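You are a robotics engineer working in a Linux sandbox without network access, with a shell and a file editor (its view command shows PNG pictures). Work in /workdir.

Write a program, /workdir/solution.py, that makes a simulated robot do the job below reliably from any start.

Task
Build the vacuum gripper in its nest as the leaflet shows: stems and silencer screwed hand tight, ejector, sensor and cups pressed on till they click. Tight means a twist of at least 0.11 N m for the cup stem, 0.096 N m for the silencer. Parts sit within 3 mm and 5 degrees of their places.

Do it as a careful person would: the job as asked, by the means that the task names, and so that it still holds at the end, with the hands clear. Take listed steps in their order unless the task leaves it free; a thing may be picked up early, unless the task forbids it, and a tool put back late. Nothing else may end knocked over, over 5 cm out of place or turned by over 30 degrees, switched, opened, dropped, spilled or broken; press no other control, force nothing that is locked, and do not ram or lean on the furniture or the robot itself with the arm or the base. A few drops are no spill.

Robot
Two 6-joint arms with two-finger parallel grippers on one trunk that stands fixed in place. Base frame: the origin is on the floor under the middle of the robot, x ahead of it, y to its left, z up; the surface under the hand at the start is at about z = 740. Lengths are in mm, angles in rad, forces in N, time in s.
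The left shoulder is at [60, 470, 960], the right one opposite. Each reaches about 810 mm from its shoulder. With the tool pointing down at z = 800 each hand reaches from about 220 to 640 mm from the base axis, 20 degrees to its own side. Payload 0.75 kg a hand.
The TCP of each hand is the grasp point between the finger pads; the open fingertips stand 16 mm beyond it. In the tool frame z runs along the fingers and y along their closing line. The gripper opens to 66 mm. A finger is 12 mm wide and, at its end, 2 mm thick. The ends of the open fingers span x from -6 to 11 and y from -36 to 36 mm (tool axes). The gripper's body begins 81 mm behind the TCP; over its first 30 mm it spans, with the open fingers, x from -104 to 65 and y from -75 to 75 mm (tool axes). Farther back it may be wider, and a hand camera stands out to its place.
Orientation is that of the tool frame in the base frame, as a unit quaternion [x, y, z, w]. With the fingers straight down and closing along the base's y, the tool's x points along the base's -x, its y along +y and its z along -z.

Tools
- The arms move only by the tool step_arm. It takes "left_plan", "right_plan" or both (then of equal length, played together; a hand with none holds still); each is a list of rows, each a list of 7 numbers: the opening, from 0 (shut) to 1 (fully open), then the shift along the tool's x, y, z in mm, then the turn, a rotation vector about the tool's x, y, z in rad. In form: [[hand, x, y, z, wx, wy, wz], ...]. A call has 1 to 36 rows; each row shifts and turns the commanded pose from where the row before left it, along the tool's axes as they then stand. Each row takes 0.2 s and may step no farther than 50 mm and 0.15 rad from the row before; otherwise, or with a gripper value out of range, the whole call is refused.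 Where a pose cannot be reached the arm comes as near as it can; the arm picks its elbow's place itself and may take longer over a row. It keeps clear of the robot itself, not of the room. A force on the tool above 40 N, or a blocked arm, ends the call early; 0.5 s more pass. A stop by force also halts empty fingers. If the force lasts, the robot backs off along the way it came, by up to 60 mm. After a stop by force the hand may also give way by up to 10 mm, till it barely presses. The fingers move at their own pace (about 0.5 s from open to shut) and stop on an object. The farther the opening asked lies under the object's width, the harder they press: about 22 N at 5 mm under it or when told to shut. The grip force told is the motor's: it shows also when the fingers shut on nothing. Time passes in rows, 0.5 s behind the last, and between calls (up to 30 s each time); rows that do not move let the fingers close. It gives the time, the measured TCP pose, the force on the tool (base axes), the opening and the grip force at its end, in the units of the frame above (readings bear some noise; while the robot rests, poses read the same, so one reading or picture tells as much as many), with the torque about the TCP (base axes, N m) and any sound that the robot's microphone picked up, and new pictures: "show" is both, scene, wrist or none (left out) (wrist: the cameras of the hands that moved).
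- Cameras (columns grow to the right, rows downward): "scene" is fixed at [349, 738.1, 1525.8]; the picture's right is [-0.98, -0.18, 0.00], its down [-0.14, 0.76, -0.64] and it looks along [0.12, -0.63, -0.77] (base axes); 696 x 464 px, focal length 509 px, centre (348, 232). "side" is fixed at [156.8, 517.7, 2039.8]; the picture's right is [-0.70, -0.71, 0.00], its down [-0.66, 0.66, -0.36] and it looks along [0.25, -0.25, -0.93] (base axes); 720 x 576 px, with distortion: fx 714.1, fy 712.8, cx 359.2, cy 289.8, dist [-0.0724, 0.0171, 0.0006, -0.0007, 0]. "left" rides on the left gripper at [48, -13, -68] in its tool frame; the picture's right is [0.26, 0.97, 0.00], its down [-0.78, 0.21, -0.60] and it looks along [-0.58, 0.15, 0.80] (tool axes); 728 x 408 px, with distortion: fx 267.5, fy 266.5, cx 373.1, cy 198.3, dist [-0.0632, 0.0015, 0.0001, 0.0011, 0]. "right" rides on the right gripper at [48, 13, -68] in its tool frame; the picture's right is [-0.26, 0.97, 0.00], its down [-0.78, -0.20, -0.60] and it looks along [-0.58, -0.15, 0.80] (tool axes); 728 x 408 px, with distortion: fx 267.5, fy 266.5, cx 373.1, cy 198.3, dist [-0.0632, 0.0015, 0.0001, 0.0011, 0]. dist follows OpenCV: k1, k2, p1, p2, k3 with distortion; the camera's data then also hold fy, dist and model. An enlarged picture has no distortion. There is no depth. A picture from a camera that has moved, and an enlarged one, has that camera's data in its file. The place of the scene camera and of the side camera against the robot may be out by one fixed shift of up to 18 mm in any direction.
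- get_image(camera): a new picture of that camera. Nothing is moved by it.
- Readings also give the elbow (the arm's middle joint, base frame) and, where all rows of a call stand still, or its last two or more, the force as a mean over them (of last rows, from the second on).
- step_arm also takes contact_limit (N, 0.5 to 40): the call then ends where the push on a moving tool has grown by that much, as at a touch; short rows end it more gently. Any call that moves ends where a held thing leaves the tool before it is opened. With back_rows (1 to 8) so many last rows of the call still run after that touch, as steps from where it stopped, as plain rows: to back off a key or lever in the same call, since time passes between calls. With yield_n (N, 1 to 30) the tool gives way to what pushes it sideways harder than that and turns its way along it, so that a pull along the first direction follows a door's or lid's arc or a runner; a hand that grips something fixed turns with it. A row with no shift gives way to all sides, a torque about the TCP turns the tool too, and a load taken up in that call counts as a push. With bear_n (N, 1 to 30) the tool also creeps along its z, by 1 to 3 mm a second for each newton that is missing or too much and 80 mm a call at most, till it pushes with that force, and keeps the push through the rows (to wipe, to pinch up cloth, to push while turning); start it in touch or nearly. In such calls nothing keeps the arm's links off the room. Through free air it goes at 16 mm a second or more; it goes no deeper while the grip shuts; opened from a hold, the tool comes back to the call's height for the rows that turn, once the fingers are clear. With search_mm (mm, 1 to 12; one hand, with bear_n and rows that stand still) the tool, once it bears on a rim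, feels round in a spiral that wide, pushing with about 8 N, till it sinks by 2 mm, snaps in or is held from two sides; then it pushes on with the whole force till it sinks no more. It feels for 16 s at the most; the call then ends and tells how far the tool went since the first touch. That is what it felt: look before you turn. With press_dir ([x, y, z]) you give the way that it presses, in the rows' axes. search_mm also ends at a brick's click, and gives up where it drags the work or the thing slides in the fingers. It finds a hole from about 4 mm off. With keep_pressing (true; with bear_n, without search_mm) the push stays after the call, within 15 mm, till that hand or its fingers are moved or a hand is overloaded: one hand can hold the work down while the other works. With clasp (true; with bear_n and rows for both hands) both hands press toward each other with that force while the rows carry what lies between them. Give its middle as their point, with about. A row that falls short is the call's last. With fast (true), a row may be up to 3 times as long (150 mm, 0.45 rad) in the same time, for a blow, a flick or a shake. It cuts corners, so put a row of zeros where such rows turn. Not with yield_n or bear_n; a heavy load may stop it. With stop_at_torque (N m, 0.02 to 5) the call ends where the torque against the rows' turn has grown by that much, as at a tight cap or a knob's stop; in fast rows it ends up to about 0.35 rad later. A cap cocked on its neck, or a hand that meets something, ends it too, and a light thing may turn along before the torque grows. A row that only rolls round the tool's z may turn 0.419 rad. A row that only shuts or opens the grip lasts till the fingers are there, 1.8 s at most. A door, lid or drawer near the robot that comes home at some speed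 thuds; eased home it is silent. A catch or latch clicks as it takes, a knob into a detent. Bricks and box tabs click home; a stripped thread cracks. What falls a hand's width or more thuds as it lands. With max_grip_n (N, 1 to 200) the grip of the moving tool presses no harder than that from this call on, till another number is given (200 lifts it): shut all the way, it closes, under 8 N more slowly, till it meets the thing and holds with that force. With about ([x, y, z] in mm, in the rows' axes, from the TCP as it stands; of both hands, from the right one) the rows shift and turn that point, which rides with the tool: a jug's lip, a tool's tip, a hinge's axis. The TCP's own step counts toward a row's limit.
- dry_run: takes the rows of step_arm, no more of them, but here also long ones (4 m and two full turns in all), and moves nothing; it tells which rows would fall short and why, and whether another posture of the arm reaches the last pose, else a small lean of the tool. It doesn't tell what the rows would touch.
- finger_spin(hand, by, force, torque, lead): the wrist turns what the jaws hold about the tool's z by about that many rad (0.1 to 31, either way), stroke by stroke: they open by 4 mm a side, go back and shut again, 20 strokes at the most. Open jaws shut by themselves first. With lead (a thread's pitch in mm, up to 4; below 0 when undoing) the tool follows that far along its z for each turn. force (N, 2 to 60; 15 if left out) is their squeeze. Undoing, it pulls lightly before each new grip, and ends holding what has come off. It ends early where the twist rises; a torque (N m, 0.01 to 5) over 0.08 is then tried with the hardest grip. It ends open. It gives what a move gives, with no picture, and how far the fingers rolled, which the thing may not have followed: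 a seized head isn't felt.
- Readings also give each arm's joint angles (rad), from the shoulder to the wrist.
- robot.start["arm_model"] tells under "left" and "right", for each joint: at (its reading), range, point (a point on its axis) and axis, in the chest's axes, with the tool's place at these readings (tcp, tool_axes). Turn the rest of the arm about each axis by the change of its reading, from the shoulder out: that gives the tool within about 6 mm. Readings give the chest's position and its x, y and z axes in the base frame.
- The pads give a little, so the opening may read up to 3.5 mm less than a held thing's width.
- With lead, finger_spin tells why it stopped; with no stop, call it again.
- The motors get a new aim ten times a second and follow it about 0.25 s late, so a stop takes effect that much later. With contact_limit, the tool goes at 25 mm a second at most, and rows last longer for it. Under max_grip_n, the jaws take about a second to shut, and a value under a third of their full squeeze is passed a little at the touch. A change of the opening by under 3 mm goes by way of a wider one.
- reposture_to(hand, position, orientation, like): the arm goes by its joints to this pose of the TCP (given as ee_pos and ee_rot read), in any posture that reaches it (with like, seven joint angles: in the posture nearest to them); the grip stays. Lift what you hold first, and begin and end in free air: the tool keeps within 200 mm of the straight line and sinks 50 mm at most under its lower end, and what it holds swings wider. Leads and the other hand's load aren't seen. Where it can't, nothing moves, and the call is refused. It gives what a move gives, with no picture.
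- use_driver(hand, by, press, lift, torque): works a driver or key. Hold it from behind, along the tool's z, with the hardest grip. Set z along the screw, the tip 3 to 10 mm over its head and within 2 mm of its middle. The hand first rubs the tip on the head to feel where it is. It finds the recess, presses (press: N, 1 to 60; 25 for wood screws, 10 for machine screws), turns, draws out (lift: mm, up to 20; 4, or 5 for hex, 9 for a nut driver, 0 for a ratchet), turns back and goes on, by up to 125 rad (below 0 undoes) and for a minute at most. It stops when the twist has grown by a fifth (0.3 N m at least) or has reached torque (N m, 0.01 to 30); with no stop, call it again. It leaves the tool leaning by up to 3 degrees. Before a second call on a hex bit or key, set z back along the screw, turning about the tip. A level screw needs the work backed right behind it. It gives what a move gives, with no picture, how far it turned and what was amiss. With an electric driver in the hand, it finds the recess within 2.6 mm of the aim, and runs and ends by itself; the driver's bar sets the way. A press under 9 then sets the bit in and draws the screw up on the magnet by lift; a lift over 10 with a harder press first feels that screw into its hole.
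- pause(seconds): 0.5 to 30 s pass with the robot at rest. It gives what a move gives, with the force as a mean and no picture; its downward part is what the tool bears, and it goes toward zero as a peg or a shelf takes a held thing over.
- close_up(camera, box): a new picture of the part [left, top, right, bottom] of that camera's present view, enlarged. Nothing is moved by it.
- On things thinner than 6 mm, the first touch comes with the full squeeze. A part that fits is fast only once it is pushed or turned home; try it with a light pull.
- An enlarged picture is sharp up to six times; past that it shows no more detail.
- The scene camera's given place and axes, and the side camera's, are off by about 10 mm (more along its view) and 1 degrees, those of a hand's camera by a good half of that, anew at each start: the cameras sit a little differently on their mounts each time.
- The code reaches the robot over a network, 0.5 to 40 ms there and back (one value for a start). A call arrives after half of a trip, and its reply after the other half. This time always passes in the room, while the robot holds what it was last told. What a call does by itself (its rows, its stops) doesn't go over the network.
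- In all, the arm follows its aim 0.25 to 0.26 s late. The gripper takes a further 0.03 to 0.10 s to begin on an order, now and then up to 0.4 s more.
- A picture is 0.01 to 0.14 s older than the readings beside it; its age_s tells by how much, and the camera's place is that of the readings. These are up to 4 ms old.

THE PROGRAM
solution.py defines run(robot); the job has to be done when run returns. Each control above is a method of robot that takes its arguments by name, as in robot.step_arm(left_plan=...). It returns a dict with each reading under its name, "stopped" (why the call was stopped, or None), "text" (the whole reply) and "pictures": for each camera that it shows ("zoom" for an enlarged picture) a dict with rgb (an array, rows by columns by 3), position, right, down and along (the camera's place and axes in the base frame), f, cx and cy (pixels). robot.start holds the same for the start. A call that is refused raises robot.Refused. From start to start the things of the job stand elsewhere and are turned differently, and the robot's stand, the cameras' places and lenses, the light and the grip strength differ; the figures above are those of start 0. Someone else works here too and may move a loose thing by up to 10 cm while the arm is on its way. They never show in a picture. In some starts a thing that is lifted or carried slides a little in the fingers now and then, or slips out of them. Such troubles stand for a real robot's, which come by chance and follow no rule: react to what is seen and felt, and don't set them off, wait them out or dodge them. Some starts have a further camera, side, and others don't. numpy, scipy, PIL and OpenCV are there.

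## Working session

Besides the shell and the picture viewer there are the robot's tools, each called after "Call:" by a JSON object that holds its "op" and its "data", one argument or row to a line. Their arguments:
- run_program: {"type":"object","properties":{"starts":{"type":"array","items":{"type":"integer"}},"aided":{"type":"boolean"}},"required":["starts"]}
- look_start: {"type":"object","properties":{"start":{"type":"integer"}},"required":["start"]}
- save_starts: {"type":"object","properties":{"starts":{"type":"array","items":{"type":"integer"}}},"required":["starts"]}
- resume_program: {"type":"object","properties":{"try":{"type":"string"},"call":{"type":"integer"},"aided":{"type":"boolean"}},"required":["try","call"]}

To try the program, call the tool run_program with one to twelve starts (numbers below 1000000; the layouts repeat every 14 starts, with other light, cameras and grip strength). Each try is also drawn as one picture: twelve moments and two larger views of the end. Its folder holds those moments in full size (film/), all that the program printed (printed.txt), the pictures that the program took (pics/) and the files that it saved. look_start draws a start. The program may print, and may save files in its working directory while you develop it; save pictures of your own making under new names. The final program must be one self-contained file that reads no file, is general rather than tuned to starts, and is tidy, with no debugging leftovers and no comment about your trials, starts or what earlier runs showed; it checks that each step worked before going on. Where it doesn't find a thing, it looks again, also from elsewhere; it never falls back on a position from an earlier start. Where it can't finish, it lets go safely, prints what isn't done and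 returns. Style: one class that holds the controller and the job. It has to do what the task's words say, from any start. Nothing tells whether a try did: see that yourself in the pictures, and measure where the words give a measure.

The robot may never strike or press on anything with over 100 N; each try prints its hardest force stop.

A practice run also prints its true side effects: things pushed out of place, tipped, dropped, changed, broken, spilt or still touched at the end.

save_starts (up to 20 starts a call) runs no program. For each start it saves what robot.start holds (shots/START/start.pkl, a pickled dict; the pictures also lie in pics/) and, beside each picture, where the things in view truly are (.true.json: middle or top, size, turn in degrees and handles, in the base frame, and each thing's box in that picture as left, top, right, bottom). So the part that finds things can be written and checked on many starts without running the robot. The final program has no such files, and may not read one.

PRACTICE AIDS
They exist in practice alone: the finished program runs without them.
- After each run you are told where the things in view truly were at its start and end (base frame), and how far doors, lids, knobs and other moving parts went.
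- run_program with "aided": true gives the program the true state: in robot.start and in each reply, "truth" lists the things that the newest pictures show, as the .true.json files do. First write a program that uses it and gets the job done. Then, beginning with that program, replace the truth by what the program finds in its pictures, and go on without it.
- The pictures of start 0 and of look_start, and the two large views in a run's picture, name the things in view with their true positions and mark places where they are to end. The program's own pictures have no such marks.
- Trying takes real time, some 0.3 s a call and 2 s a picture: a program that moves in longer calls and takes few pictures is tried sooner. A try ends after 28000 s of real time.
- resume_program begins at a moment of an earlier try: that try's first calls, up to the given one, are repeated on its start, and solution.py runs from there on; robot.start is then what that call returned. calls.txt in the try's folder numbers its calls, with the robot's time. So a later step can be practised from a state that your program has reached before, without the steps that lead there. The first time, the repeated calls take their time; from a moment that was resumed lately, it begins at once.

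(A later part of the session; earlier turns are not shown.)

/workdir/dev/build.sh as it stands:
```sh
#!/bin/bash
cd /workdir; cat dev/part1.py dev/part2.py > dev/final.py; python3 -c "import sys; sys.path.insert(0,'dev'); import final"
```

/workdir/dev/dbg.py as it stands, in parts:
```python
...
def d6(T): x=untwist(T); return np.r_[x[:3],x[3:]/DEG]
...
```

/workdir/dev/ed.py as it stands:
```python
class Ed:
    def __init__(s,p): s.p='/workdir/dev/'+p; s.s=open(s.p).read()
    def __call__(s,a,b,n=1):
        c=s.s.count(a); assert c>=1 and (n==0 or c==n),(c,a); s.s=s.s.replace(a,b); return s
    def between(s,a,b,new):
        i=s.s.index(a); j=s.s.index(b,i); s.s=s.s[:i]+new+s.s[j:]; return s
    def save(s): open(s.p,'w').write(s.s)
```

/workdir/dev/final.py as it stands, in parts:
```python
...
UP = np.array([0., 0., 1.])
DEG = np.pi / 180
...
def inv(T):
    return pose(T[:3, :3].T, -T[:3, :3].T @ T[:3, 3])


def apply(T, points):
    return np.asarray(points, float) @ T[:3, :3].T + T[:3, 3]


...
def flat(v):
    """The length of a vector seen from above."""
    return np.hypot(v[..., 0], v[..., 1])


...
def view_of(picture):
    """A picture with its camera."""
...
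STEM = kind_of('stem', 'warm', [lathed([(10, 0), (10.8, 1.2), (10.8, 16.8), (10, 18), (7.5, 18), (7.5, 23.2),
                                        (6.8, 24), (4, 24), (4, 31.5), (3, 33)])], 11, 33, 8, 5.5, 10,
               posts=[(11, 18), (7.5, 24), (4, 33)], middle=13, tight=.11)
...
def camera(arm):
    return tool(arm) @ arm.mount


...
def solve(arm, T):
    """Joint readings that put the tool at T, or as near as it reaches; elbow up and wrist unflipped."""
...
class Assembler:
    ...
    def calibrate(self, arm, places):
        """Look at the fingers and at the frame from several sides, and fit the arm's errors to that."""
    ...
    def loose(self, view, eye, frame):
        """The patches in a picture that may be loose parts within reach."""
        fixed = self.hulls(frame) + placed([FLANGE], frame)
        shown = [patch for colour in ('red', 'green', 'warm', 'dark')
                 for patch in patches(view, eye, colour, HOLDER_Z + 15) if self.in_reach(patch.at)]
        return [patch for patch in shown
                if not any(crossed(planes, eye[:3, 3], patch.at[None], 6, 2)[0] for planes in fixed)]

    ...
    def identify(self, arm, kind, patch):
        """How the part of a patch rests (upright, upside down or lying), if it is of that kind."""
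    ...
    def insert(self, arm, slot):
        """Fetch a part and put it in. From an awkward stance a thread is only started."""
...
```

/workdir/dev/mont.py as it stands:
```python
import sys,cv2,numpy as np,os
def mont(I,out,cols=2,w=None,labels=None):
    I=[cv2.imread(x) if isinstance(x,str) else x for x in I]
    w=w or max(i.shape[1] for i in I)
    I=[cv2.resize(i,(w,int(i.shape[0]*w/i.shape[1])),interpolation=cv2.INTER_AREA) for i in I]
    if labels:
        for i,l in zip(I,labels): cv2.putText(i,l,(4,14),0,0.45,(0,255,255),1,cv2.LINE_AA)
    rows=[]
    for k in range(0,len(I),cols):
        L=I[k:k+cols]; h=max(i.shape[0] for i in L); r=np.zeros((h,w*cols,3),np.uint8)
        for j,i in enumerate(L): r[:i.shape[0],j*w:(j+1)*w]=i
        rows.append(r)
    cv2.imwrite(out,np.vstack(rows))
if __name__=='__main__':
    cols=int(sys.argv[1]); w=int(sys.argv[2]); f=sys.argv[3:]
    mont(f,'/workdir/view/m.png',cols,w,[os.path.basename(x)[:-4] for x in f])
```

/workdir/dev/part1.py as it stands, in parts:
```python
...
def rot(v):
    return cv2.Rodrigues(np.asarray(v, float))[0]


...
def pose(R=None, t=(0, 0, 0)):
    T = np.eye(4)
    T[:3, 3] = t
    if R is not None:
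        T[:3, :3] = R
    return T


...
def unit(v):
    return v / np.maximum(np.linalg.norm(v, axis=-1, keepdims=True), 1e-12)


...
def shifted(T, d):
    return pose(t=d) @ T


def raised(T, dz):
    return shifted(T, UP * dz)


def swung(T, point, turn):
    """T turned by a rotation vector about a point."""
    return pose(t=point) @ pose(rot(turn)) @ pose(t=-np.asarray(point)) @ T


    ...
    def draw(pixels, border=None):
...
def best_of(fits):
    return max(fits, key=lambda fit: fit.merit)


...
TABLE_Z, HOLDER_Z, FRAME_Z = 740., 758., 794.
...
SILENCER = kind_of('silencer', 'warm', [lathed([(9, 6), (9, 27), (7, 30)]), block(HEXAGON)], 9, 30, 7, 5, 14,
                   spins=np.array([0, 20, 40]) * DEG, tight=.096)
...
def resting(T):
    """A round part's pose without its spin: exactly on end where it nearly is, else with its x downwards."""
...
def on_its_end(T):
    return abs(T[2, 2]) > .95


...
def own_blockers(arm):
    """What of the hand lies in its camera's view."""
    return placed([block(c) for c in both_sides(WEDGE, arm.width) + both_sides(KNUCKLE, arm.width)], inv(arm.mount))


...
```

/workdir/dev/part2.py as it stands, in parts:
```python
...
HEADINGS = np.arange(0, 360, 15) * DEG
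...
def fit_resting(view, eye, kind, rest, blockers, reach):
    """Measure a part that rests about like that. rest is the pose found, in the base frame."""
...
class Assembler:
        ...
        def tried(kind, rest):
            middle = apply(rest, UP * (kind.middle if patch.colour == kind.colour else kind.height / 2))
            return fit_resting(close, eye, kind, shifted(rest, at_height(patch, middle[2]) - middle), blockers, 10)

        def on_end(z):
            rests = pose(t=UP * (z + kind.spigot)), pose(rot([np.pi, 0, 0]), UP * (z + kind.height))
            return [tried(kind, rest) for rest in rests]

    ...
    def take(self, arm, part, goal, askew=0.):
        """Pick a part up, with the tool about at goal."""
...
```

View /tmp/m35.png

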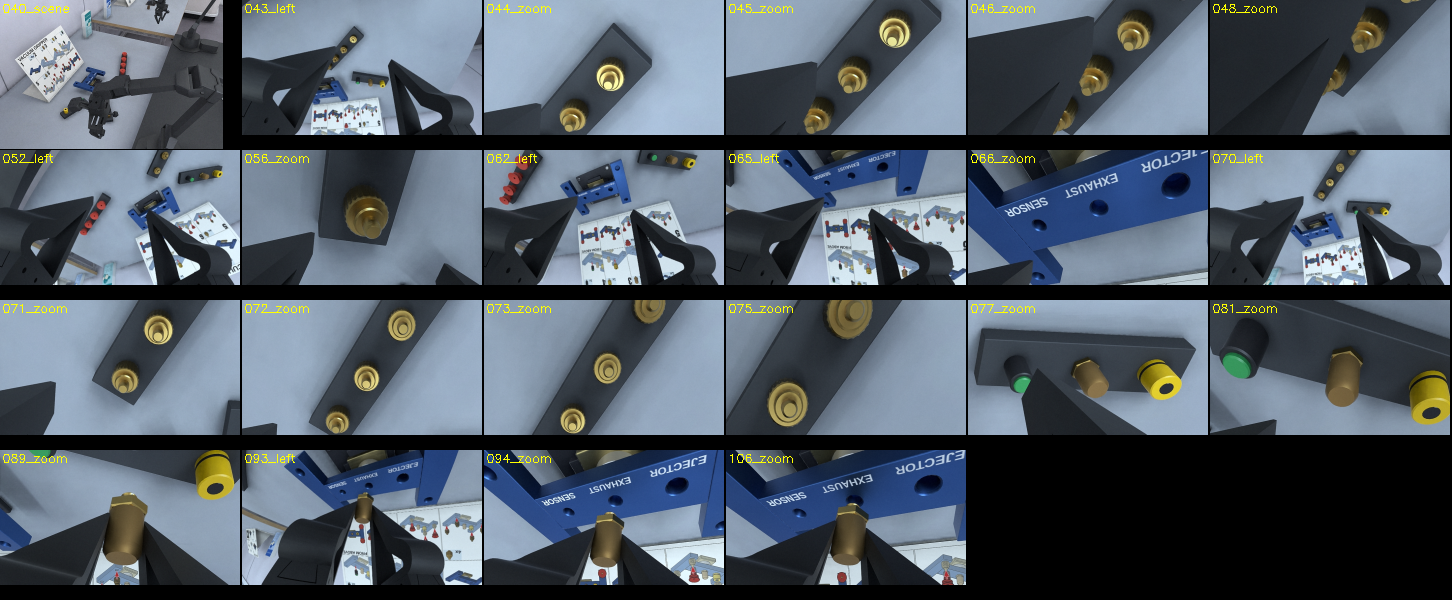

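View /tmp/m19.png

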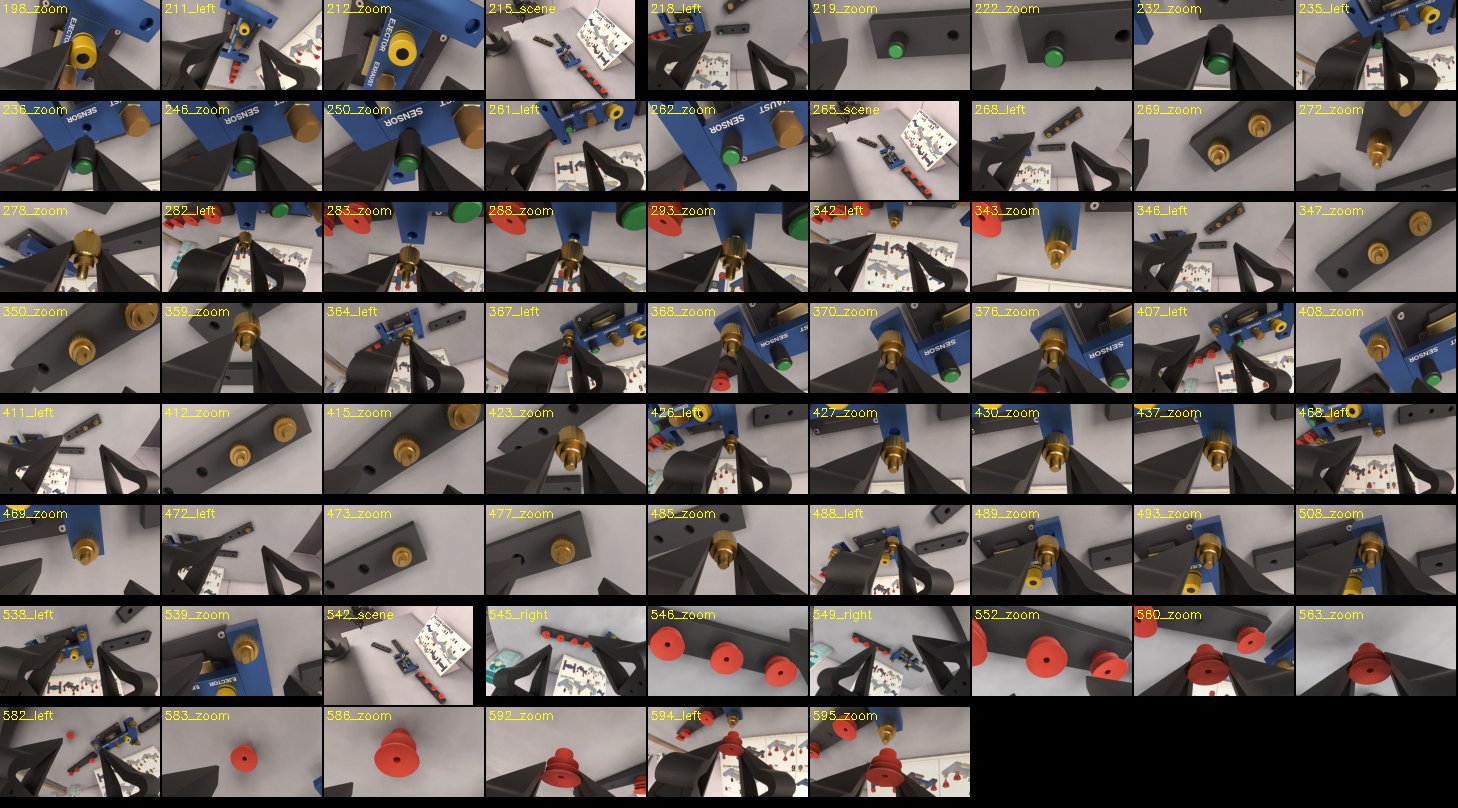

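Call:
{"op": "save_starts", "data": {
  "starts": [36,35]
}}

```text
shots/36: start.pkl, pics/000_scene.true.json, pics/000_right.true.json, pics/000_left.true.json, pics/000_side.true.json
shots/35: start.pkl, pics/000_scene.true.json, pics/000_right.true.json, pics/000_left.true.json, pics/000_side.true.json
```

```bash
cd /workdir; ls dev/*.py | tr '\n' ' '; cat dev/e_drop.py | head -80; ls runs/045_start36/pics | grep png | head -20 | tr '\n' ' '; cat runs/045_start36/pics/006_left.json
```

```text
dev/bot.py dev/bundle_frame.py dev/data.py dev/dbg.py dev/e_cup.py dev/e_drift.py dev/e_drop.py dev/ed.py dev/exp.py dev/final.py dev/fing.py dev/fing2.py dev/fing3.py dev/frozen_1.py dev/geo.py dev/harness.py dev/harness_v30.py dev/job0.py dev/kin.py dev/kinfit.py dev/meas.py dev/mont.py dev/part1.py dev/part1_v30.py dev/part1_v33.py dev/part1_v40.py dev/part2.py dev/part2_v30.py dev/part2_v33.py dev/part2_v40.py dev/pd.py dev/plan0.py dev/prof.py dev/rec.py dev/stiff.py dev/t1.py dev/things.py dev/vis.py from harness import *
class Drop(Dev):
    """drops each listed slot's part once, in the normal flow"""
    PLAN={1:('holder',(14,6),0),2:('frame',(10,-20),0),3:('table',(400,250),.5),4:('holder',(-16,3),0),7:('table',(400,20),1.0),8:('table',(380,-10),-1)}
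    SKIP=(5,6,9,10)
    def engage(s,arm,slot,way):
        k=[x is slot for x in s.slots].index(True)
        if k in s.PLAN and not getattr(slot,'dropped',0):
            slot.dropped=1; where,xy,tilt=s.PLAN[k]; T=tool(arm)
            if where=='holder': goal=shifted(T,(*xy,0))
            else:
                p=np.array([*xy,890.]) if where=='table' else apply(arm.frame,(*xy,80)); lean=np.arctan2(-arm.held.T[0,2],-arm.held.T[2,2])
                R=facing(bearing(arm,p)+(1.2 if tilt else 0),lean+tilt*.9); goal=pose(R,p-R@PAD)
            (s.move if where=='holder' else s.travel)(arm,goal)
            arm.held=None; s.grip(arm,[66]*5); s.clue=apply(tool(arm),PAD); s.say('DROPPED',slot.kind.name,f1(s.clue)); raise RuntimeError('dropped')
        super().engage(arm,slot,way)
    def run(s):
        if not s.slots: s.persist(s.survey)
        for k,slot in enumerate(s.slots):
            for key,v in dict(height=None,fast=False,turned=0,twists=[]).items(): vars(slot).setdefault(key,v)
            if k not in s.SKIP and not slot.done and not s.persist(s.fit,slot):
                s.say('GAVE UP'); s.persist(s.finish)
        s.persist(s.level); s.persist(s.finish)
000_left.png 000_right.png 000_scene.png 000_side.png 003_scene.png 006_left.png 007_zoom.png 011_left.png 015_left.png 018_left.png 025_right.png 026_zoom.png 029_right.png 033_right.png 037_right.png 041_scene.png 044_left.png 045_zoom.png 046_zoom.png 047_zoom.png {"position": [467.0, 237.3, 1073.8], "right": [0.2585, 0.966, -0.0005], "down": [0.7756, -0.2072, 0.5963], "along": [0.5759, -0.1545, -0.8027], "f": 267.5, "cx": 373.1, "cy": 198.3, "fy": 266.5, "dist": [-0.0632, 0.0015, 0.0001, 0.0011, 0], "model": "radial", "age_s": 0.042}
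```

```bash
cd /workdir; cat > dev/offline.py <<'E'
"""development: rebuild an arm's calibration and its views from the pictures of a try"""
from dbg import *
import final
num=lambda f:int(f.split('/')[-1].split('_')[0])
def load(f):
    d=json.load(open(f[:-3]+'json')); d['rgb']=cv2.imread(f)[...,::-1]; return view_of(d)
class Off(Assembler):
    def __init__(s,run,start):
        st=pickle.load(open(f'/workdir/shots/{start}/start.pkl','rb'))
        super().__init__(Record(start=st))
        s.F=[f for f in sorted(glob.glob(f'/workdir/runs/{run}/pics/*.png'),key=num) if num(f)]; s.k=0
    def put(s,arm,view):
        off,arm.offsets=arm.offsets,np.zeros(6); arm.q=solve(arm,view.place@inv(arm.drawn_mount)); arm.offsets=off
    def visit(s,arm,goal):
        while not s.F[s.k].endswith(arm.name+'.png'): s.k+=1
        v=load(s.F[s.k]); s.k+=1; s.put(arm,v); return v
    def zoom(s,arm,points):
        assert 'zoom' in s.F[s.k]; s.k+=1; return load(s.F[s.k-1])
    def at(s,arm,n):
        s.k=[num(f) for f in s.F].index(n); return s.visit(arm,None)
    def close(s,arm,n):
        """a zoom picture; its camera differs from the plain one only by its lens"""
        v=load([f for f in s.F if num(f)==n][0]); s.put(arm,v); return v
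def rs(kind,T): return '%s tilt %.0f head %.0f'%(apply(T,UP*(kind.height-kind.spigot)/2).round(0),np.arccos(np.clip(T[2,2],-1,1))/DEG,np.arctan2(T[1,2],T[0,2])/DEG)
E
cat > /tmp/c36.py <<'E'
import sys; sys.path.insert(0,'/workdir/dev')
from offline import *
A=Off('045_start36',36); arm=A.main
A.calibrate(arm,[np.array([574,150,0.])]*3); print(arm.offsets/DEG,d6(arm.frame))
pickle.dump((arm.offsets,arm.mount,arm.frame),open('/tmp/cal36.pkl','wb'))
N=[num(f) for f,g in zip(A.F,A.F[1:]) if f.endswith('left.png') and g.endswith('zoom.png') and num(g)==num(f)+1 and num(f)>600]
for n in N[:14]:
    view=A.at(arm,n); eye=camera(arm); P=[p for p in A.loose(view,eye,arm.frame) if p.colour=='warm' and flat(p.at-[508,342,0])<45]
    if not P: continue
    t=time.time(); r=A.identify(arm,STEM,P[0]); print(n,P[0].at,r is not None and rs(STEM,r),'%.1fs'%(time.time()-t))
E
python3 /tmp/c36.py
```

```text
[-0.    0.26 -0.07 -2.35 -1.12 -2.18] [582.55 158.01 792.97   0.     0.     0.72]
602 [507.52 343.8  773.  ] False 5.3s
606 [507.39 353.38 773.  ] False 5.4s
610 [501.04 352.98 773.  ] False 5.2s
614 [508.09 346.47 773.  ] False 4.5s
618 [501.43 347.14 773.  ] False 4.8s
622 [496.82 353.2  773.  ] False 5.7s
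633 [500.47 360.02 773.  ] [518. 341. 748.] tilt 113 head -76 7.6s
648 [512.8  338.84 773.  ] False 0.7s
652 [504.32 349.27 773.  ] False 5.4s
656 [502.41 346.31 773.  ] False 4.9s
664 [506.9  340.71 773.  ] False 6.5s
679 [512.34 338.93 773.  ] False 0.5s
683 [506.2  353.32 773.  ] False 5.2s
693 [509.33 356.55 773.  ] False 5.8s
```

```bash
cd /workdir/dev; cat > /tmp/e1.py <<'E'
from ed import Ed
e=Ed('part1.py')
e.between('def lying(kind, spot, heading):','def resting(T):','''def middle_of(kind, T):
    return apply(T, UP * (kind.height - kind.spigot) / 2)


def tilted(kind, spot, heading, tilt):
    """The pose of a part that rests on a spot with its top tilted towards a heading."""
    T = pose(rot(UP * heading) @ rot([0, tilt, 0]))
    z = np.hypot(min(kind.radius, 15) * np.sin(tilt), (kind.height + kind.spigot) / 2 * np.cos(tilt))
    return shifted(T, spot + UP * z - middle_of(kind, T))


def lying(kind, spot, heading):
    return tilted(kind, spot, heading, np.pi / 2 - kind.slope)


''')
e.save()
e=Ed('part2.py')
e('''def clutter(view''','''def bettered(view, eye, fit, blockers):
    """The fit of a part that may lean on something, made better by trying poses round about it."""
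    for _ in range(4):
        middle = middle_of(fit.kind, fit.rest)
        rests = [swung(fit.rest, middle, axis * angle) for axis in fit.rest[:3, :2].T for angle in (.22, -.22)]
        rests += [shifted(fit.rest, unit(middle - eye[:3, 3]) * mm) for mm in (-9, 9)]
        best = best_of(fit_resting(view, eye, fit.kind, rest, blockers, 4) for rest in rests)
        if best.merit < fit.merit + .01:
            break
        fit = best
    return fit


def clutter(view''')
e.between('''        def on_end(z):''','''    def take(self''','''        def on_end(z):
            return [tried(kind, tilted(kind, UP * z, 0, tilt)) for tilt in (0, np.pi)]

        alike = (STEM, SILENCER) if kind.tight else [kind]
        fits = [tried(other, pose(t=UP * (HOLDER_Z + 1))) for other in alike] + on_end(TABLE_Z)
        if best_of(fits).score < .62:
            fits += on_end(HOLDER_Z) + on_end(FRAME_Z)
            fits += [tried(kind, lying(kind, UP * TABLE_Z, heading)) for heading in HEADINGS]
            fits += [tried(kind, tilted(kind, UP * TABLE_Z, *way)) for way in LEANING]
            fits.sort(key=lambda fit: -fit.merit)
            if not on_its_end(fits[0].rest):
                fits += [tried(kind, raised(fit.rest, dz)) for fit in fits[:2] for dz in (0, 18, 36, 54)]
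                fits.sort(key=lambda fit: -fit.merit)
            fits += [bettered(close, eye, fit, blockers) for fit in fits[:3]]
        fit = best_of(fits)
        self.last=fit
        return fit.rest if fit.kind is kind and fit.score > .46 else None

''')
e('''TURNS = np''','''LEANING = [(heading, tilt * DEG) for tilt, n in ((30, 3), (60, 2), (120, 2), (150, 3)) for heading in HEADINGS[::n]]
TURNS = np''')
e.save()
E
PYTHONPATH=. python3 /tmp/e1.py; cd ..; bash dev/build.sh; cat > /tmp/c36.py <<'E'
import sys; sys.path.insert(0,'/workdir/dev')
from offline import *
A=Off('045_start36',36); arm=A.main
arm.offsets,arm.mount,arm.frame=pickle.load(open('/tmp/cal36.pkl','rb'))
N=[num(f) for f,g in zip(A.F,A.F[1:]) if f.endswith('left.png') and g.endswith('zoom.png') and num(g)==num(f)+1 and num(f)>600]
h=int(sys.argv[1])
for n in N[h:28:2]:
    view=A.at(arm,n); eye=camera(arm); P=[p for p in A.loose(view,eye,arm.frame) if p.colour=='warm' and flat(p.at-[508,342,0])<45]
    if not P or n in (648,679,728,782,836,894): continue
    t=time.time(); r=A.identify(arm,STEM,P[0]); f=A.last; print(n,r is not None,f.kind.name,rs(STEM,f.rest),'%.2f %.2f'%(f.score,f.merit),'%.1fs'%(time.time()-t),flush=True)
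    cv2.imwrite('/tmp/id%d.png'%n,draw(load(A.F[A.k-1]),f.kind.whole,f.T))
E
rm -f /tmp/id*.png; python3 /tmp/c36.py 0 > /tmp/o0 & python3 /tmp/c36.py 1 > /tmp/o1; wait; sort /tmp/o0 /tmp/o1
```

```text
602 True stem [514. 349. 758.] tilt 141 head -12 0.60 3.40 18.5s
606 True stem [517. 343. 734.] tilt 144 head -15 0.60 3.63 17.4s
610 True stem [520. 345. 747.] tilt 143 head -20 0.59 3.67 17.1s
614 False stem [514. 355. 740.] tilt 151 head 2 0.35 3.61 20.6s
618 True stem [522. 356. 742.] tilt 147 head 15 0.62 4.54 18.6s
622 True stem [535. 343. 743.] tilt 130 head -14 0.67 4.09 16.5s
633 True stem [518. 346. 750.] tilt 143 head -3 0.69 3.55 16.6s
652 True stem [518. 354. 736.] tilt 158 head 9 0.63 4.57 18.7s
656 True stem [525. 357. 735.] tilt 145 head -1 0.65 4.47 17.4s
664 True stem [514. 349. 758.] tilt 142 head -12 0.63 3.14 19.5s
683 True stem [516. 347. 750.] tilt 137 head -7 0.70 3.87 19.6s
693 True stem [514. 349. 756.] tilt 142 head -11 0.66 2.73 14.8s
697 True stem [519. 342. 748.] tilt 140 head -27 0.61 3.93 16.8s
704 True stem [518. 352. 740.] tilt 153 head 0 0.71 4.86 17.3s
708 True stem [534. 337. 742.] tilt 132 head -25 0.67 3.79 16.1s
712 True stem [513. 352. 759.] tilt 143 head -21 0.63 2.75 13.3s
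732 True stem [517. 349. 740.] tilt 155 head -11 0.70 4.07 16.3s
736 True stem [521. 353. 741.] tilt 148 head 5 0.67 4.62 14.9s
743 True stem [513. 349. 758.] tilt 142 head -12 0.66 3.31 17.8s
747 True stem [517. 346. 734.] tilt 146 head -12 0.57 3.64 16.5s
751 True stem [515. 349. 756.] tilt 142 head -13 0.79 4.06 16.4s
755 True stem [518. 359. 732.] tilt 145 head -8 0.55 3.78 15.2s
759 True stem [527. 357. 739.] tilt 142 head -0 0.59 4.13 21.1s
766 True stem [519. 344. 748.] tilt 140 head -20 0.55 3.33 17.1s
```

```bash
cd /workdir/dev; cat > /tmp/e1.py <<'E'
from ed import Ed
e=Ed('part2.py')
e.between('''def bettered(''','''def clutter(view''','''def bettered(view, eye, fit, blockers):
    """The fit of a part that may lean on something, made better by trying it at other angles."""
    middle = middle_of(fit.kind, fit.rest)
    for _ in range(3):
        rest = shifted(fit.rest, middle - middle_of(fit.kind, fit.rest))
        rests = [swung(rest, middle, axis * angle) for axis in rest[:3, :2].T for angle in (.2, -.2)]
        best = best_of(fit_resting(view, eye, fit.kind, rest, blockers, 8) for rest in rests)
        if best.merit < fit.merit + .02:
            break
        fit = best
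    return fit


''')
e('''            if not on_its_end(fits[0].rest):
                fits += [tried(kind, raised(fit.rest, dz)) for fit in fits[:2] for dz in (0, 18, 36, 54)]
                fits.sort(key=lambda fit: -fit.merit)
            fits += [bettered(close, eye, fit, blockers) for fit in fits[:3]]
''','''            self.before=fits[0]
            fits += [bettered(close, eye, fit, blockers) for fit in fits[:2]]
            if not on_its_end(best_of(fits).rest):
                fits += [tried(kind, raised(best_of(fits).rest, dz)) for dz in (9, 18, 36, 54)]
''')
e.save()
E
PYTHONPATH=. python3 /tmp/e1.py; cd ..; bash dev/build.sh; cat > /tmp/c36.py <<'E'
import sys; sys.path.insert(0,'/workdir/dev')
from offline import *
A=Off('045_start36',36); arm=A.main
arm.offsets,arm.mount,arm.frame=pickle.load(open('/tmp/cal36.pkl','rb'))
N=[num(f) for f,g in zip(A.F,A.F[1:]) if f.endswith('left.png') and g.endswith('zoom.png') and num(g)==num(f)+1 and num(f)>600]
h=int(sys.argv[1]); out=[]
for n in N[h:28:2]:
    view=A.at(arm,n); eye=camera(arm); P=[p for p in A.loose(view,eye,arm.frame) if p.colour=='warm' and flat(p.at-[508,342,0])<45]
    if not P or n in (648,679,728,782,836,894): continue
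    t=time.time(); A.before=None; r=A.identify(arm,STEM,P[0]); f=A.last; b=A.before or f
    print(n,r is not None,f.kind.name,rs(STEM,f.rest),'%.2f %.2f'%(f.score,f.merit),'%.1fs'%(time.time()-t),'  before',rs(STEM,b.rest),'%.2f %.2f'%(b.score,b.merit),flush=True)
    out.append(f.rest)
pickle.dump(out,open('/tmp/rests%d.pkl'%h,'wb'))
E
python3 /tmp/c36.py 0 > /tmp/o0 & python3 /tmp/c36.py 1 > /tmp/o1; wait; sort /tmp/o0 /tmp/o1
```

```text
602 False stem [516. 356. 742.] tilt 146 head -6 0.43 3.37 12.0s   before [516. 356. 744.] tilt 146 head -7 0.48 3.26
606 True stem [515. 346. 746.] tilt 145 head -20 0.58 3.49 12.2s   before [515. 347. 747.] tilt 145 head -15 0.62 3.41
610 True stem [514. 349. 756.] tilt 143 head -14 0.62 3.62 14.5s   before [515. 348. 755.] tilt 143 head -17 0.62 3.50
614 True stem [514. 352. 747.] tilt 145 head -8 0.57 3.44 11.7s   before [514. 352. 748.] tilt 146 head -8 0.52 3.38
618 True stem [523. 356. 742.] tilt 146 head 14 0.62 4.53 11.5s   before [520. 355. 745.] tilt 146 head 14 0.60 4.40
622 True stem [535. 343. 744.] tilt 130 head -14 0.63 4.02 11.5s   before [535. 343. 744.] tilt 130 head -15 0.67 3.94
633 True stem [518. 346. 750.] tilt 143 head -3 0.62 3.52 14.4s   before [517. 346. 750.] tilt 144 head -3 0.63 3.39
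652 True stem [517. 354. 740.] tilt 157 head 9 0.68 4.51 14.2s   before [518. 354. 740.] tilt 153 head 6 0.69 4.43
656 True stem [519. 354. 747.] tilt 144 head 3 0.58 4.39 13.3s   before [516. 351. 752.] tilt 145 head -11 0.55 4.28
664 True stem [514. 349. 758.] tilt 142 head -11 0.62 3.09 10.8s   before [514. 349. 758.] tilt 142 head -12 0.63 2.98
683 True stem [516. 347. 750.] tilt 137 head -7 0.72 3.85 13.6s   before [515. 344. 745.] tilt 148 head -25 0.67 3.56
693 True stem [514. 349. 755.] tilt 142 head -10 0.64 2.74 13.3s   before [514. 350. 757.] tilt 143 head -11 0.62 2.62
697 True stem [519. 342. 748.] tilt 141 head -25 0.61 3.90 14.8s   before [520. 339. 743.] tilt 145 head -37 0.53 3.81
704 True stem [519. 352. 739.] tilt 154 head 0 0.75 4.86 13.2s   before [517. 352. 744.] tilt 153 head 2 0.67 4.69
708 True stem [531. 338. 744.] tilt 131 head -25 0.66 3.70 9.8s   before [528. 340. 748.] tilt 130 head -25 0.72 3.58
712 True stem [513. 352. 759.] tilt 143 head -21 0.62 2.74 12.7s   before [513. 350. 756.] tilt 145 head -16 0.58 2.64
732 True stem [518. 350. 739.] tilt 156 head -4 0.70 3.99 12.5s   before [518. 350. 739.] tilt 153 head -8 0.69 3.91
736 True stem [521. 353. 740.] tilt 149 head 5 0.69 4.61 14.5s   before [520. 353. 741.] tilt 149 head 5 0.68 4.54
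743 True stem [513. 348. 758.] tilt 142 head -12 0.68 3.21 11.5s   before [513. 348. 758.] tilt 142 head -12 0.67 3.18
747 True stem [516. 349. 750.] tilt 136 head -8 0.66 3.53 12.1s   before [515. 347. 745.] tilt 147 head -20 0.58 3.38
751 True stem [515. 349. 756.] tilt 142 head -12 0.78 4.06 12.4s   before [514. 349. 756.] tilt 146 head -12 0.77 3.90
755 True stem [516. 357. 740.] tilt 147 head -1 0.54 3.83 9.7s   before [515. 354. 747.] tilt 146 head -4 0.48 3.70
759 True stem [528. 358. 737.] tilt 143 head -1 0.57 4.05 13.9s   before [518. 353. 750.] tilt 145 head -3 0.53 3.81
766 True stem [520. 344. 748.] tilt 139 head -19 0.58 3.28 14.9s   before [516. 346. 751.] tilt 143 head -21 0.51 3.13
```

```bash
cd /workdir; cat > /tmp/n36.py <<'E'
import sys; sys.path.insert(0,'/workdir/dev')
from offline import *
A=Off('045_start36',36); arm=A.main
arm.offsets,arm.mount,arm.frame=pickle.load(open('/tmp/cal36.pkl','rb')); arm.width=56
R=pickle.load(open('/tmp/rests0.pkl','rb'))+pickle.load(open('/tmp/rests1.pkl','rb'))
h=int(sys.argv[1]); ims=[]
for n in (640,671,719,774,827,916)[h::2]:
    close=A.close(arm,n); eye=camera(arm); bl=own_blockers(arm)
    for r in [R[k] for k in (1,2,4,15,16,18)]:
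        m=middle_of(STEM,r); r=shifted(r,(np.array([514,349,757.])-m)*.7)
        f=fit_resting(close,eye,STEM,r,bl,12); g=bettered(close,eye,f,bl)
        print(n,rs(STEM,r),'->',rs(STEM,f.rest),'%.2f %.2f'%(f.score,f.merit),'->',rs(STEM,g.rest),'%.2f %.2f'%(g.score,g.merit),flush=True)
    cv2.imwrite('/tmp/nn%d.png'%n,draw(close,STEM.whole,g.T))
E
python3 /tmp/n36.py 0 > /tmp/o0 & python3 /tmp/n36.py 1 > /tmp/o1; wait; cat /tmp/o0 /tmp/o1; python3 - <<'E'
import cv2,numpy as np,glob
ims=[cv2.resize(cv2.imread(f),(480,270)) for f in sorted(glob.glob('/tmp/nn*.png'))]
cv2.imwrite('/tmp/m.png',np.vstack([np.hstack(ims[:3]),np.hstack(ims[3:])]))
E
```

```text
640 [514. 349. 757.] tilt 143 head -14 -> [513. 350. 757.] tilt 142 head -12 0.62 2.11 -> [513. 350. 757.] tilt 142 head -12 0.62 2.11
640 [517. 351. 752.] tilt 146 head 14 -> [513. 350. 757.] tilt 142 head -12 0.64 1.92 -> [513. 350. 757.] tilt 142 head -12 0.66 2.09
640 [515. 350. 752.] tilt 157 head 9 -> [513. 350. 757.] tilt 153 head 4 0.40 1.56 -> [513. 350. 757.] tilt 142 head -12 0.61 2.11
640 [520. 347. 753.] tilt 130 head -14 -> [512. 355. 749.] tilt 138 head -15 0.57 1.91 -> [513. 350. 757.] tilt 142 head -12 0.60 2.11
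640 [516. 350. 754.] tilt 144 head 3 -> [513. 350. 757.] tilt 142 head -12 0.61 1.96 -> [513. 350. 757.] tilt 142 head -12 0.62 2.10
640 [515. 350. 752.] tilt 154 head 0 -> [513. 350. 756.] tilt 149 head -7 0.42 1.71 -> [513. 350. 757.] tilt 142 head -12 0.64 2.11
719 [514. 349. 757.] tilt 143 head -14 -> [513. 349. 757.] tilt 142 head -12 0.60 1.98 -> [513. 349. 757.] tilt 142 head -12 0.60 1.98
719 [517. 351. 752.] tilt 146 head 14 -> [512. 350. 757.] tilt 146 head -13 0.56 1.89 -> [513. 349. 757.] tilt 142 head -12 0.64 1.95
719 [515. 350. 752.] tilt 157 head 9 -> [511. 345. 748.] tilt 148 head -19 0.49 1.67 -> [512. 350. 757.] tilt 146 head -17 0.64 1.95
719 [520. 347. 753.] tilt 130 head -14 -> [513. 349. 757.] tilt 142 head -12 0.62 1.87 -> [513. 349. 757.] tilt 142 head -12 0.62 1.96
719 [516. 350. 754.] tilt 144 head 3 -> [513. 350. 757.] tilt 142 head -12 0.61 1.94 -> [513. 350. 757.] tilt 142 head -12 0.61 1.94
719 [515. 350. 752.] tilt 154 head 0 -> [512. 350. 757.] tilt 147 head -14 0.54 1.86 -> [512. 350. 757.] tilt 146 head -16 0.65 1.98
827 [514. 349. 757.] tilt 143 head -14 -> [514. 349. 756.] tilt 142 head -12 0.59 2.05 -> [514. 349. 756.] tilt 142 head -12 0.59 2.05
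827 [517. 351. 752.] tilt 146 head 14 -> [514. 349. 756.] tilt 141 head -12 0.61 2.01 -> [514. 349. 756.] tilt 141 head -12 0.61 2.01
827 [515. 350. 752.] tilt 157 head 9 -> [513. 349. 759.] tilt 150 head -10 0.50 1.76 -> [514. 349. 756.] tilt 142 head -12 0.61 2.02
827 [520. 347. 753.] tilt 130 head -14 -> [514. 349. 756.] tilt 141 head -12 0.61 1.91 -> [514. 349. 756.] tilt 142 head -12 0.59 2.02
827 [516. 350. 754.] tilt 144 head 3 -> [514. 349. 756.] tilt 142 head -12 0.62 2.00 -> [514. 349. 756.] tilt 142 head -12 0.62 2.00
827 [515. 350. 752.] tilt 154 head 0 -> [513. 349. 757.] tilt 148 head -9 0.52 1.89 -> [514. 349. 756.] tilt 142 head -12 0.59 2.02
671 [514. 349. 757.] tilt 143 head -14 -> [513. 349. 756.] tilt 142 head -11 0.58 2.25 -> [513. 349. 756.] tilt 142 head -11 0.58 2.25
671 [517. 351. 752.] tilt 146 head 14 -> [513. 349. 756.] tilt 142 head -11 0.56 2.24 -> [512. 348. 748.] tilt 149 head -14 0.53 2.28
671 [515. 350. 752.] tilt 157 head 9 -> [511. 348. 748.] tilt 149 head -14 0.54 2.19 -> [512. 348. 746.] tilt 145 head -12 0.51 2.37
671 [520. 347. 753.] tilt 130 head -14 -> [513. 349. 754.] tilt 136 head -12 0.53 2.19 -> [512. 348. 746.] tilt 144 head -14 0.45 2.39
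671 [516. 350. 754.] tilt 144 head 3 -> [513. 349. 756.] tilt 142 head -11 0.60 2.28 -> [513. 349. 757.] tilt 142 head -11 0.56 2.32
671 [515. 350. 752.] tilt 154 head 0 -> [512. 348. 749.] tilt 149 head -13 0.51 2.28 -> [512. 348. 747.] tilt 144 head -10 0.49 2.38
774 [514. 349. 757.] tilt 143 head -14 -> [513. 350. 757.] tilt 142 head -12 0.69 2.15 -> [513. 350. 757.] tilt 142 head -12 0.69 2.15
774 [517. 351. 752.] tilt 146 head 14 -> [514. 349. 757.] tilt 145 head -9 0.48 1.76 -> [513. 350. 757.] tilt 142 head -12 0.70 2.15
774 [515. 350. 752.] tilt 157 head 9 -> [515. 350. 754.] tilt 153 head 6 0.39 1.47 -> [513. 350. 757.] tilt 142 head -12 0.66 2.14
774 [520. 347. 753.] tilt 130 head -14 -> [511. 354. 752.] tilt 135 head -19 0.52 1.81 -> [513. 350. 757.] tilt 142 head -12 0.68 2.14
774 [516. 350. 754.] tilt 144 head 3 -> [513. 350. 757.] tilt 142 head -12 0.69 2.14 -> [513. 350. 757.] tilt 142 head -12 0.69 2.14
774 [515. 350. 752.] tilt 154 head 0 -> [513. 351. 756.] tilt 147 head -7 0.42 1.70 -> [513. 350. 757.] tilt 142 head -12 0.67 2.12
916 [514. 349. 757.] tilt 143 head -14 -> [512. 348. 747.] tilt 143 head -12 0.56 2.68 -> [512. 348. 747.] tilt 143 head -12 0.56 2.74
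916 [517. 351. 752.] tilt 146 head 14 -> [512. 348. 747.] tilt 143 head -12 0.55 2.67 -> [512. 348. 747.] tilt 143 head -12 0.55 2.67
916 [515. 350. 752.] tilt 157 head 9 -> [512. 347. 746.] tilt 146 head -14 0.54 2.40 -> [512. 348. 747.] tilt 143 head -12 0.56 2.75
916 [520. 347. 753.] tilt 130 head -14 -> [515. 348. 745.] tilt 133 head -8 0.56 2.35 -> [512. 348. 747.] tilt 144 head -13 0.56 2.76
916 [516. 350. 754.] tilt 144 head 3 -> [512. 348. 747.] tilt 143 head -12 0.56 2.51 -> [512. 347. 746.] tilt 144 head -13 0.55 2.72
916 [515. 350. 752.] tilt 154 head 0 -> [512. 348. 746.] tilt 145 head -13 0.55 2.59 -> [512. 348. 747.] tilt 144 head -13 0.57 2.75
```

View /tmp/m.png

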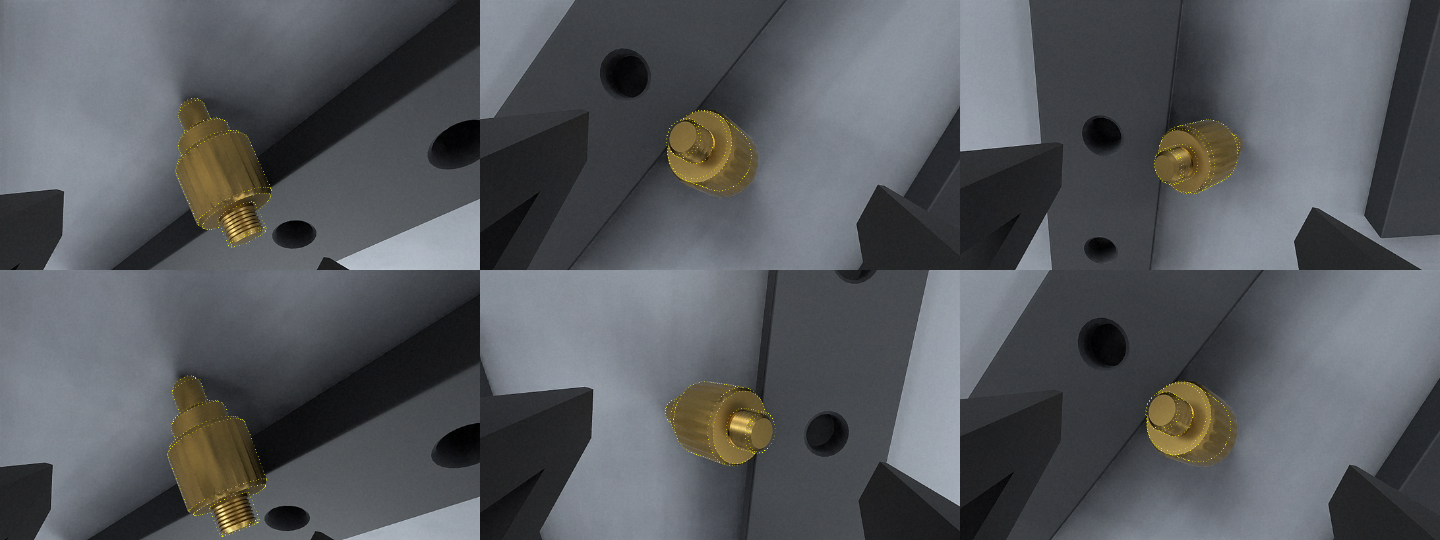

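```bash
cd /workdir; md5sum solution.py dev/frozen_1.py dev/final.py; wc -l solution.py dev/final.py dev/part1.py dev/part2.py; diff dev/frozen_1.py dev/final.py
```

```text
c98fcac58d793522a9b06a57319be9dc  solution.py
c98fcac58d793522a9b06a57319be9dc  dev/frozen_1.py
0de32c4e8b76ecd157c5794d967da725  dev/final.py
  1567 solution.py
  1593 dev/final.py
   703 dev/part1.py
   890 dev/part2.py
  4753 total
511a512,522
> def middle_of(kind, T):
>     return apply(T, UP * (kind.height - kind.spigot) / 2)
> 
> 
> def tilted(kind, spot, heading, tilt):
>     """The pose of a part that rests on a spot with its top tilted towards a heading."""
>     T = pose(rot(UP * heading) @ rot([0, tilt, 0]))
>     z = np.hypot(min(kind.radius, 15) * np.sin(tilt), (kind.height + kind.spigot) / 2 * np.cos(tilt))
>     return shifted(T, spot + UP * z - middle_of(kind, T))
> 
> 
513,515c524
<     """The pose of a part that lies on a spot with its top towards a heading."""
<     R = rot(UP * heading) @ rot([0, np.pi / 2 - kind.slope, 0])
<     return pose(R, spot + UP * min(kind.radius, 15) - R[:, 2] * kind.height / 2)
---
>     return tilted(kind, spot, heading, np.pi / 2 - kind.slope)
704a714
> LEANING = [(heading, tilt * DEG) for tilt, n in ((30, 3), (60, 2), (120, 2), (150, 3)) for heading in HEADINGS[::n]]
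792a803,815
> def bettered(view, eye, fit, blockers):
>     """The fit of a part that may lean on something, made better by trying it at other angles."""
>     middle = middle_of(fit.kind, fit.rest)
>     for _ in range(3):
>         rest = shifted(fit.rest, middle - middle_of(fit.kind, fit.rest))
>         rests = [swung(rest, middle, axis * angle) for axis in rest[:3, :2].T for angle in (.2, -.2)]
>         best = best_of(fit_resting(view, eye, fit.kind, rest, blockers, 8) for rest in rests)
>         if best.merit < fit.merit + .02:
>             break
>         fit = best
>     return fit
> 
> 
1250,1251c1273
<             rests = pose(t=UP * (z + kind.spigot)), pose(rot([np.pi, 0, 0]), UP * (z + kind.height))
<             return [tried(kind, rest) for rest in rests]
---
>             return [tried(kind, tilted(kind, UP * z, 0, tilt)) for tilt in (0, np.pi)]
1257a1280
>             fits += [tried(kind, tilted(kind, UP * TABLE_Z, *way)) for way in LEANING]
1259,1260c1282,1285
<             if not on_its_end(fits[0].rest):
<                 fits += [tried(kind, raised(fit.rest, dz)) for fit in fits[:2] for dz in (0, 9, 18, 36, 54)]
---
>             self.before=fits[0]
>             fits += [bettered(close, eye, fit, blockers) for fit in fits[:2]]
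>             if not on_its_end(best_of(fits).rest):
>                 fits += [tried(kind, raised(best_of(fits).rest, dz)) for dz in (9, 18, 36, 54)]
1261a1287
>         self.last=fit
```

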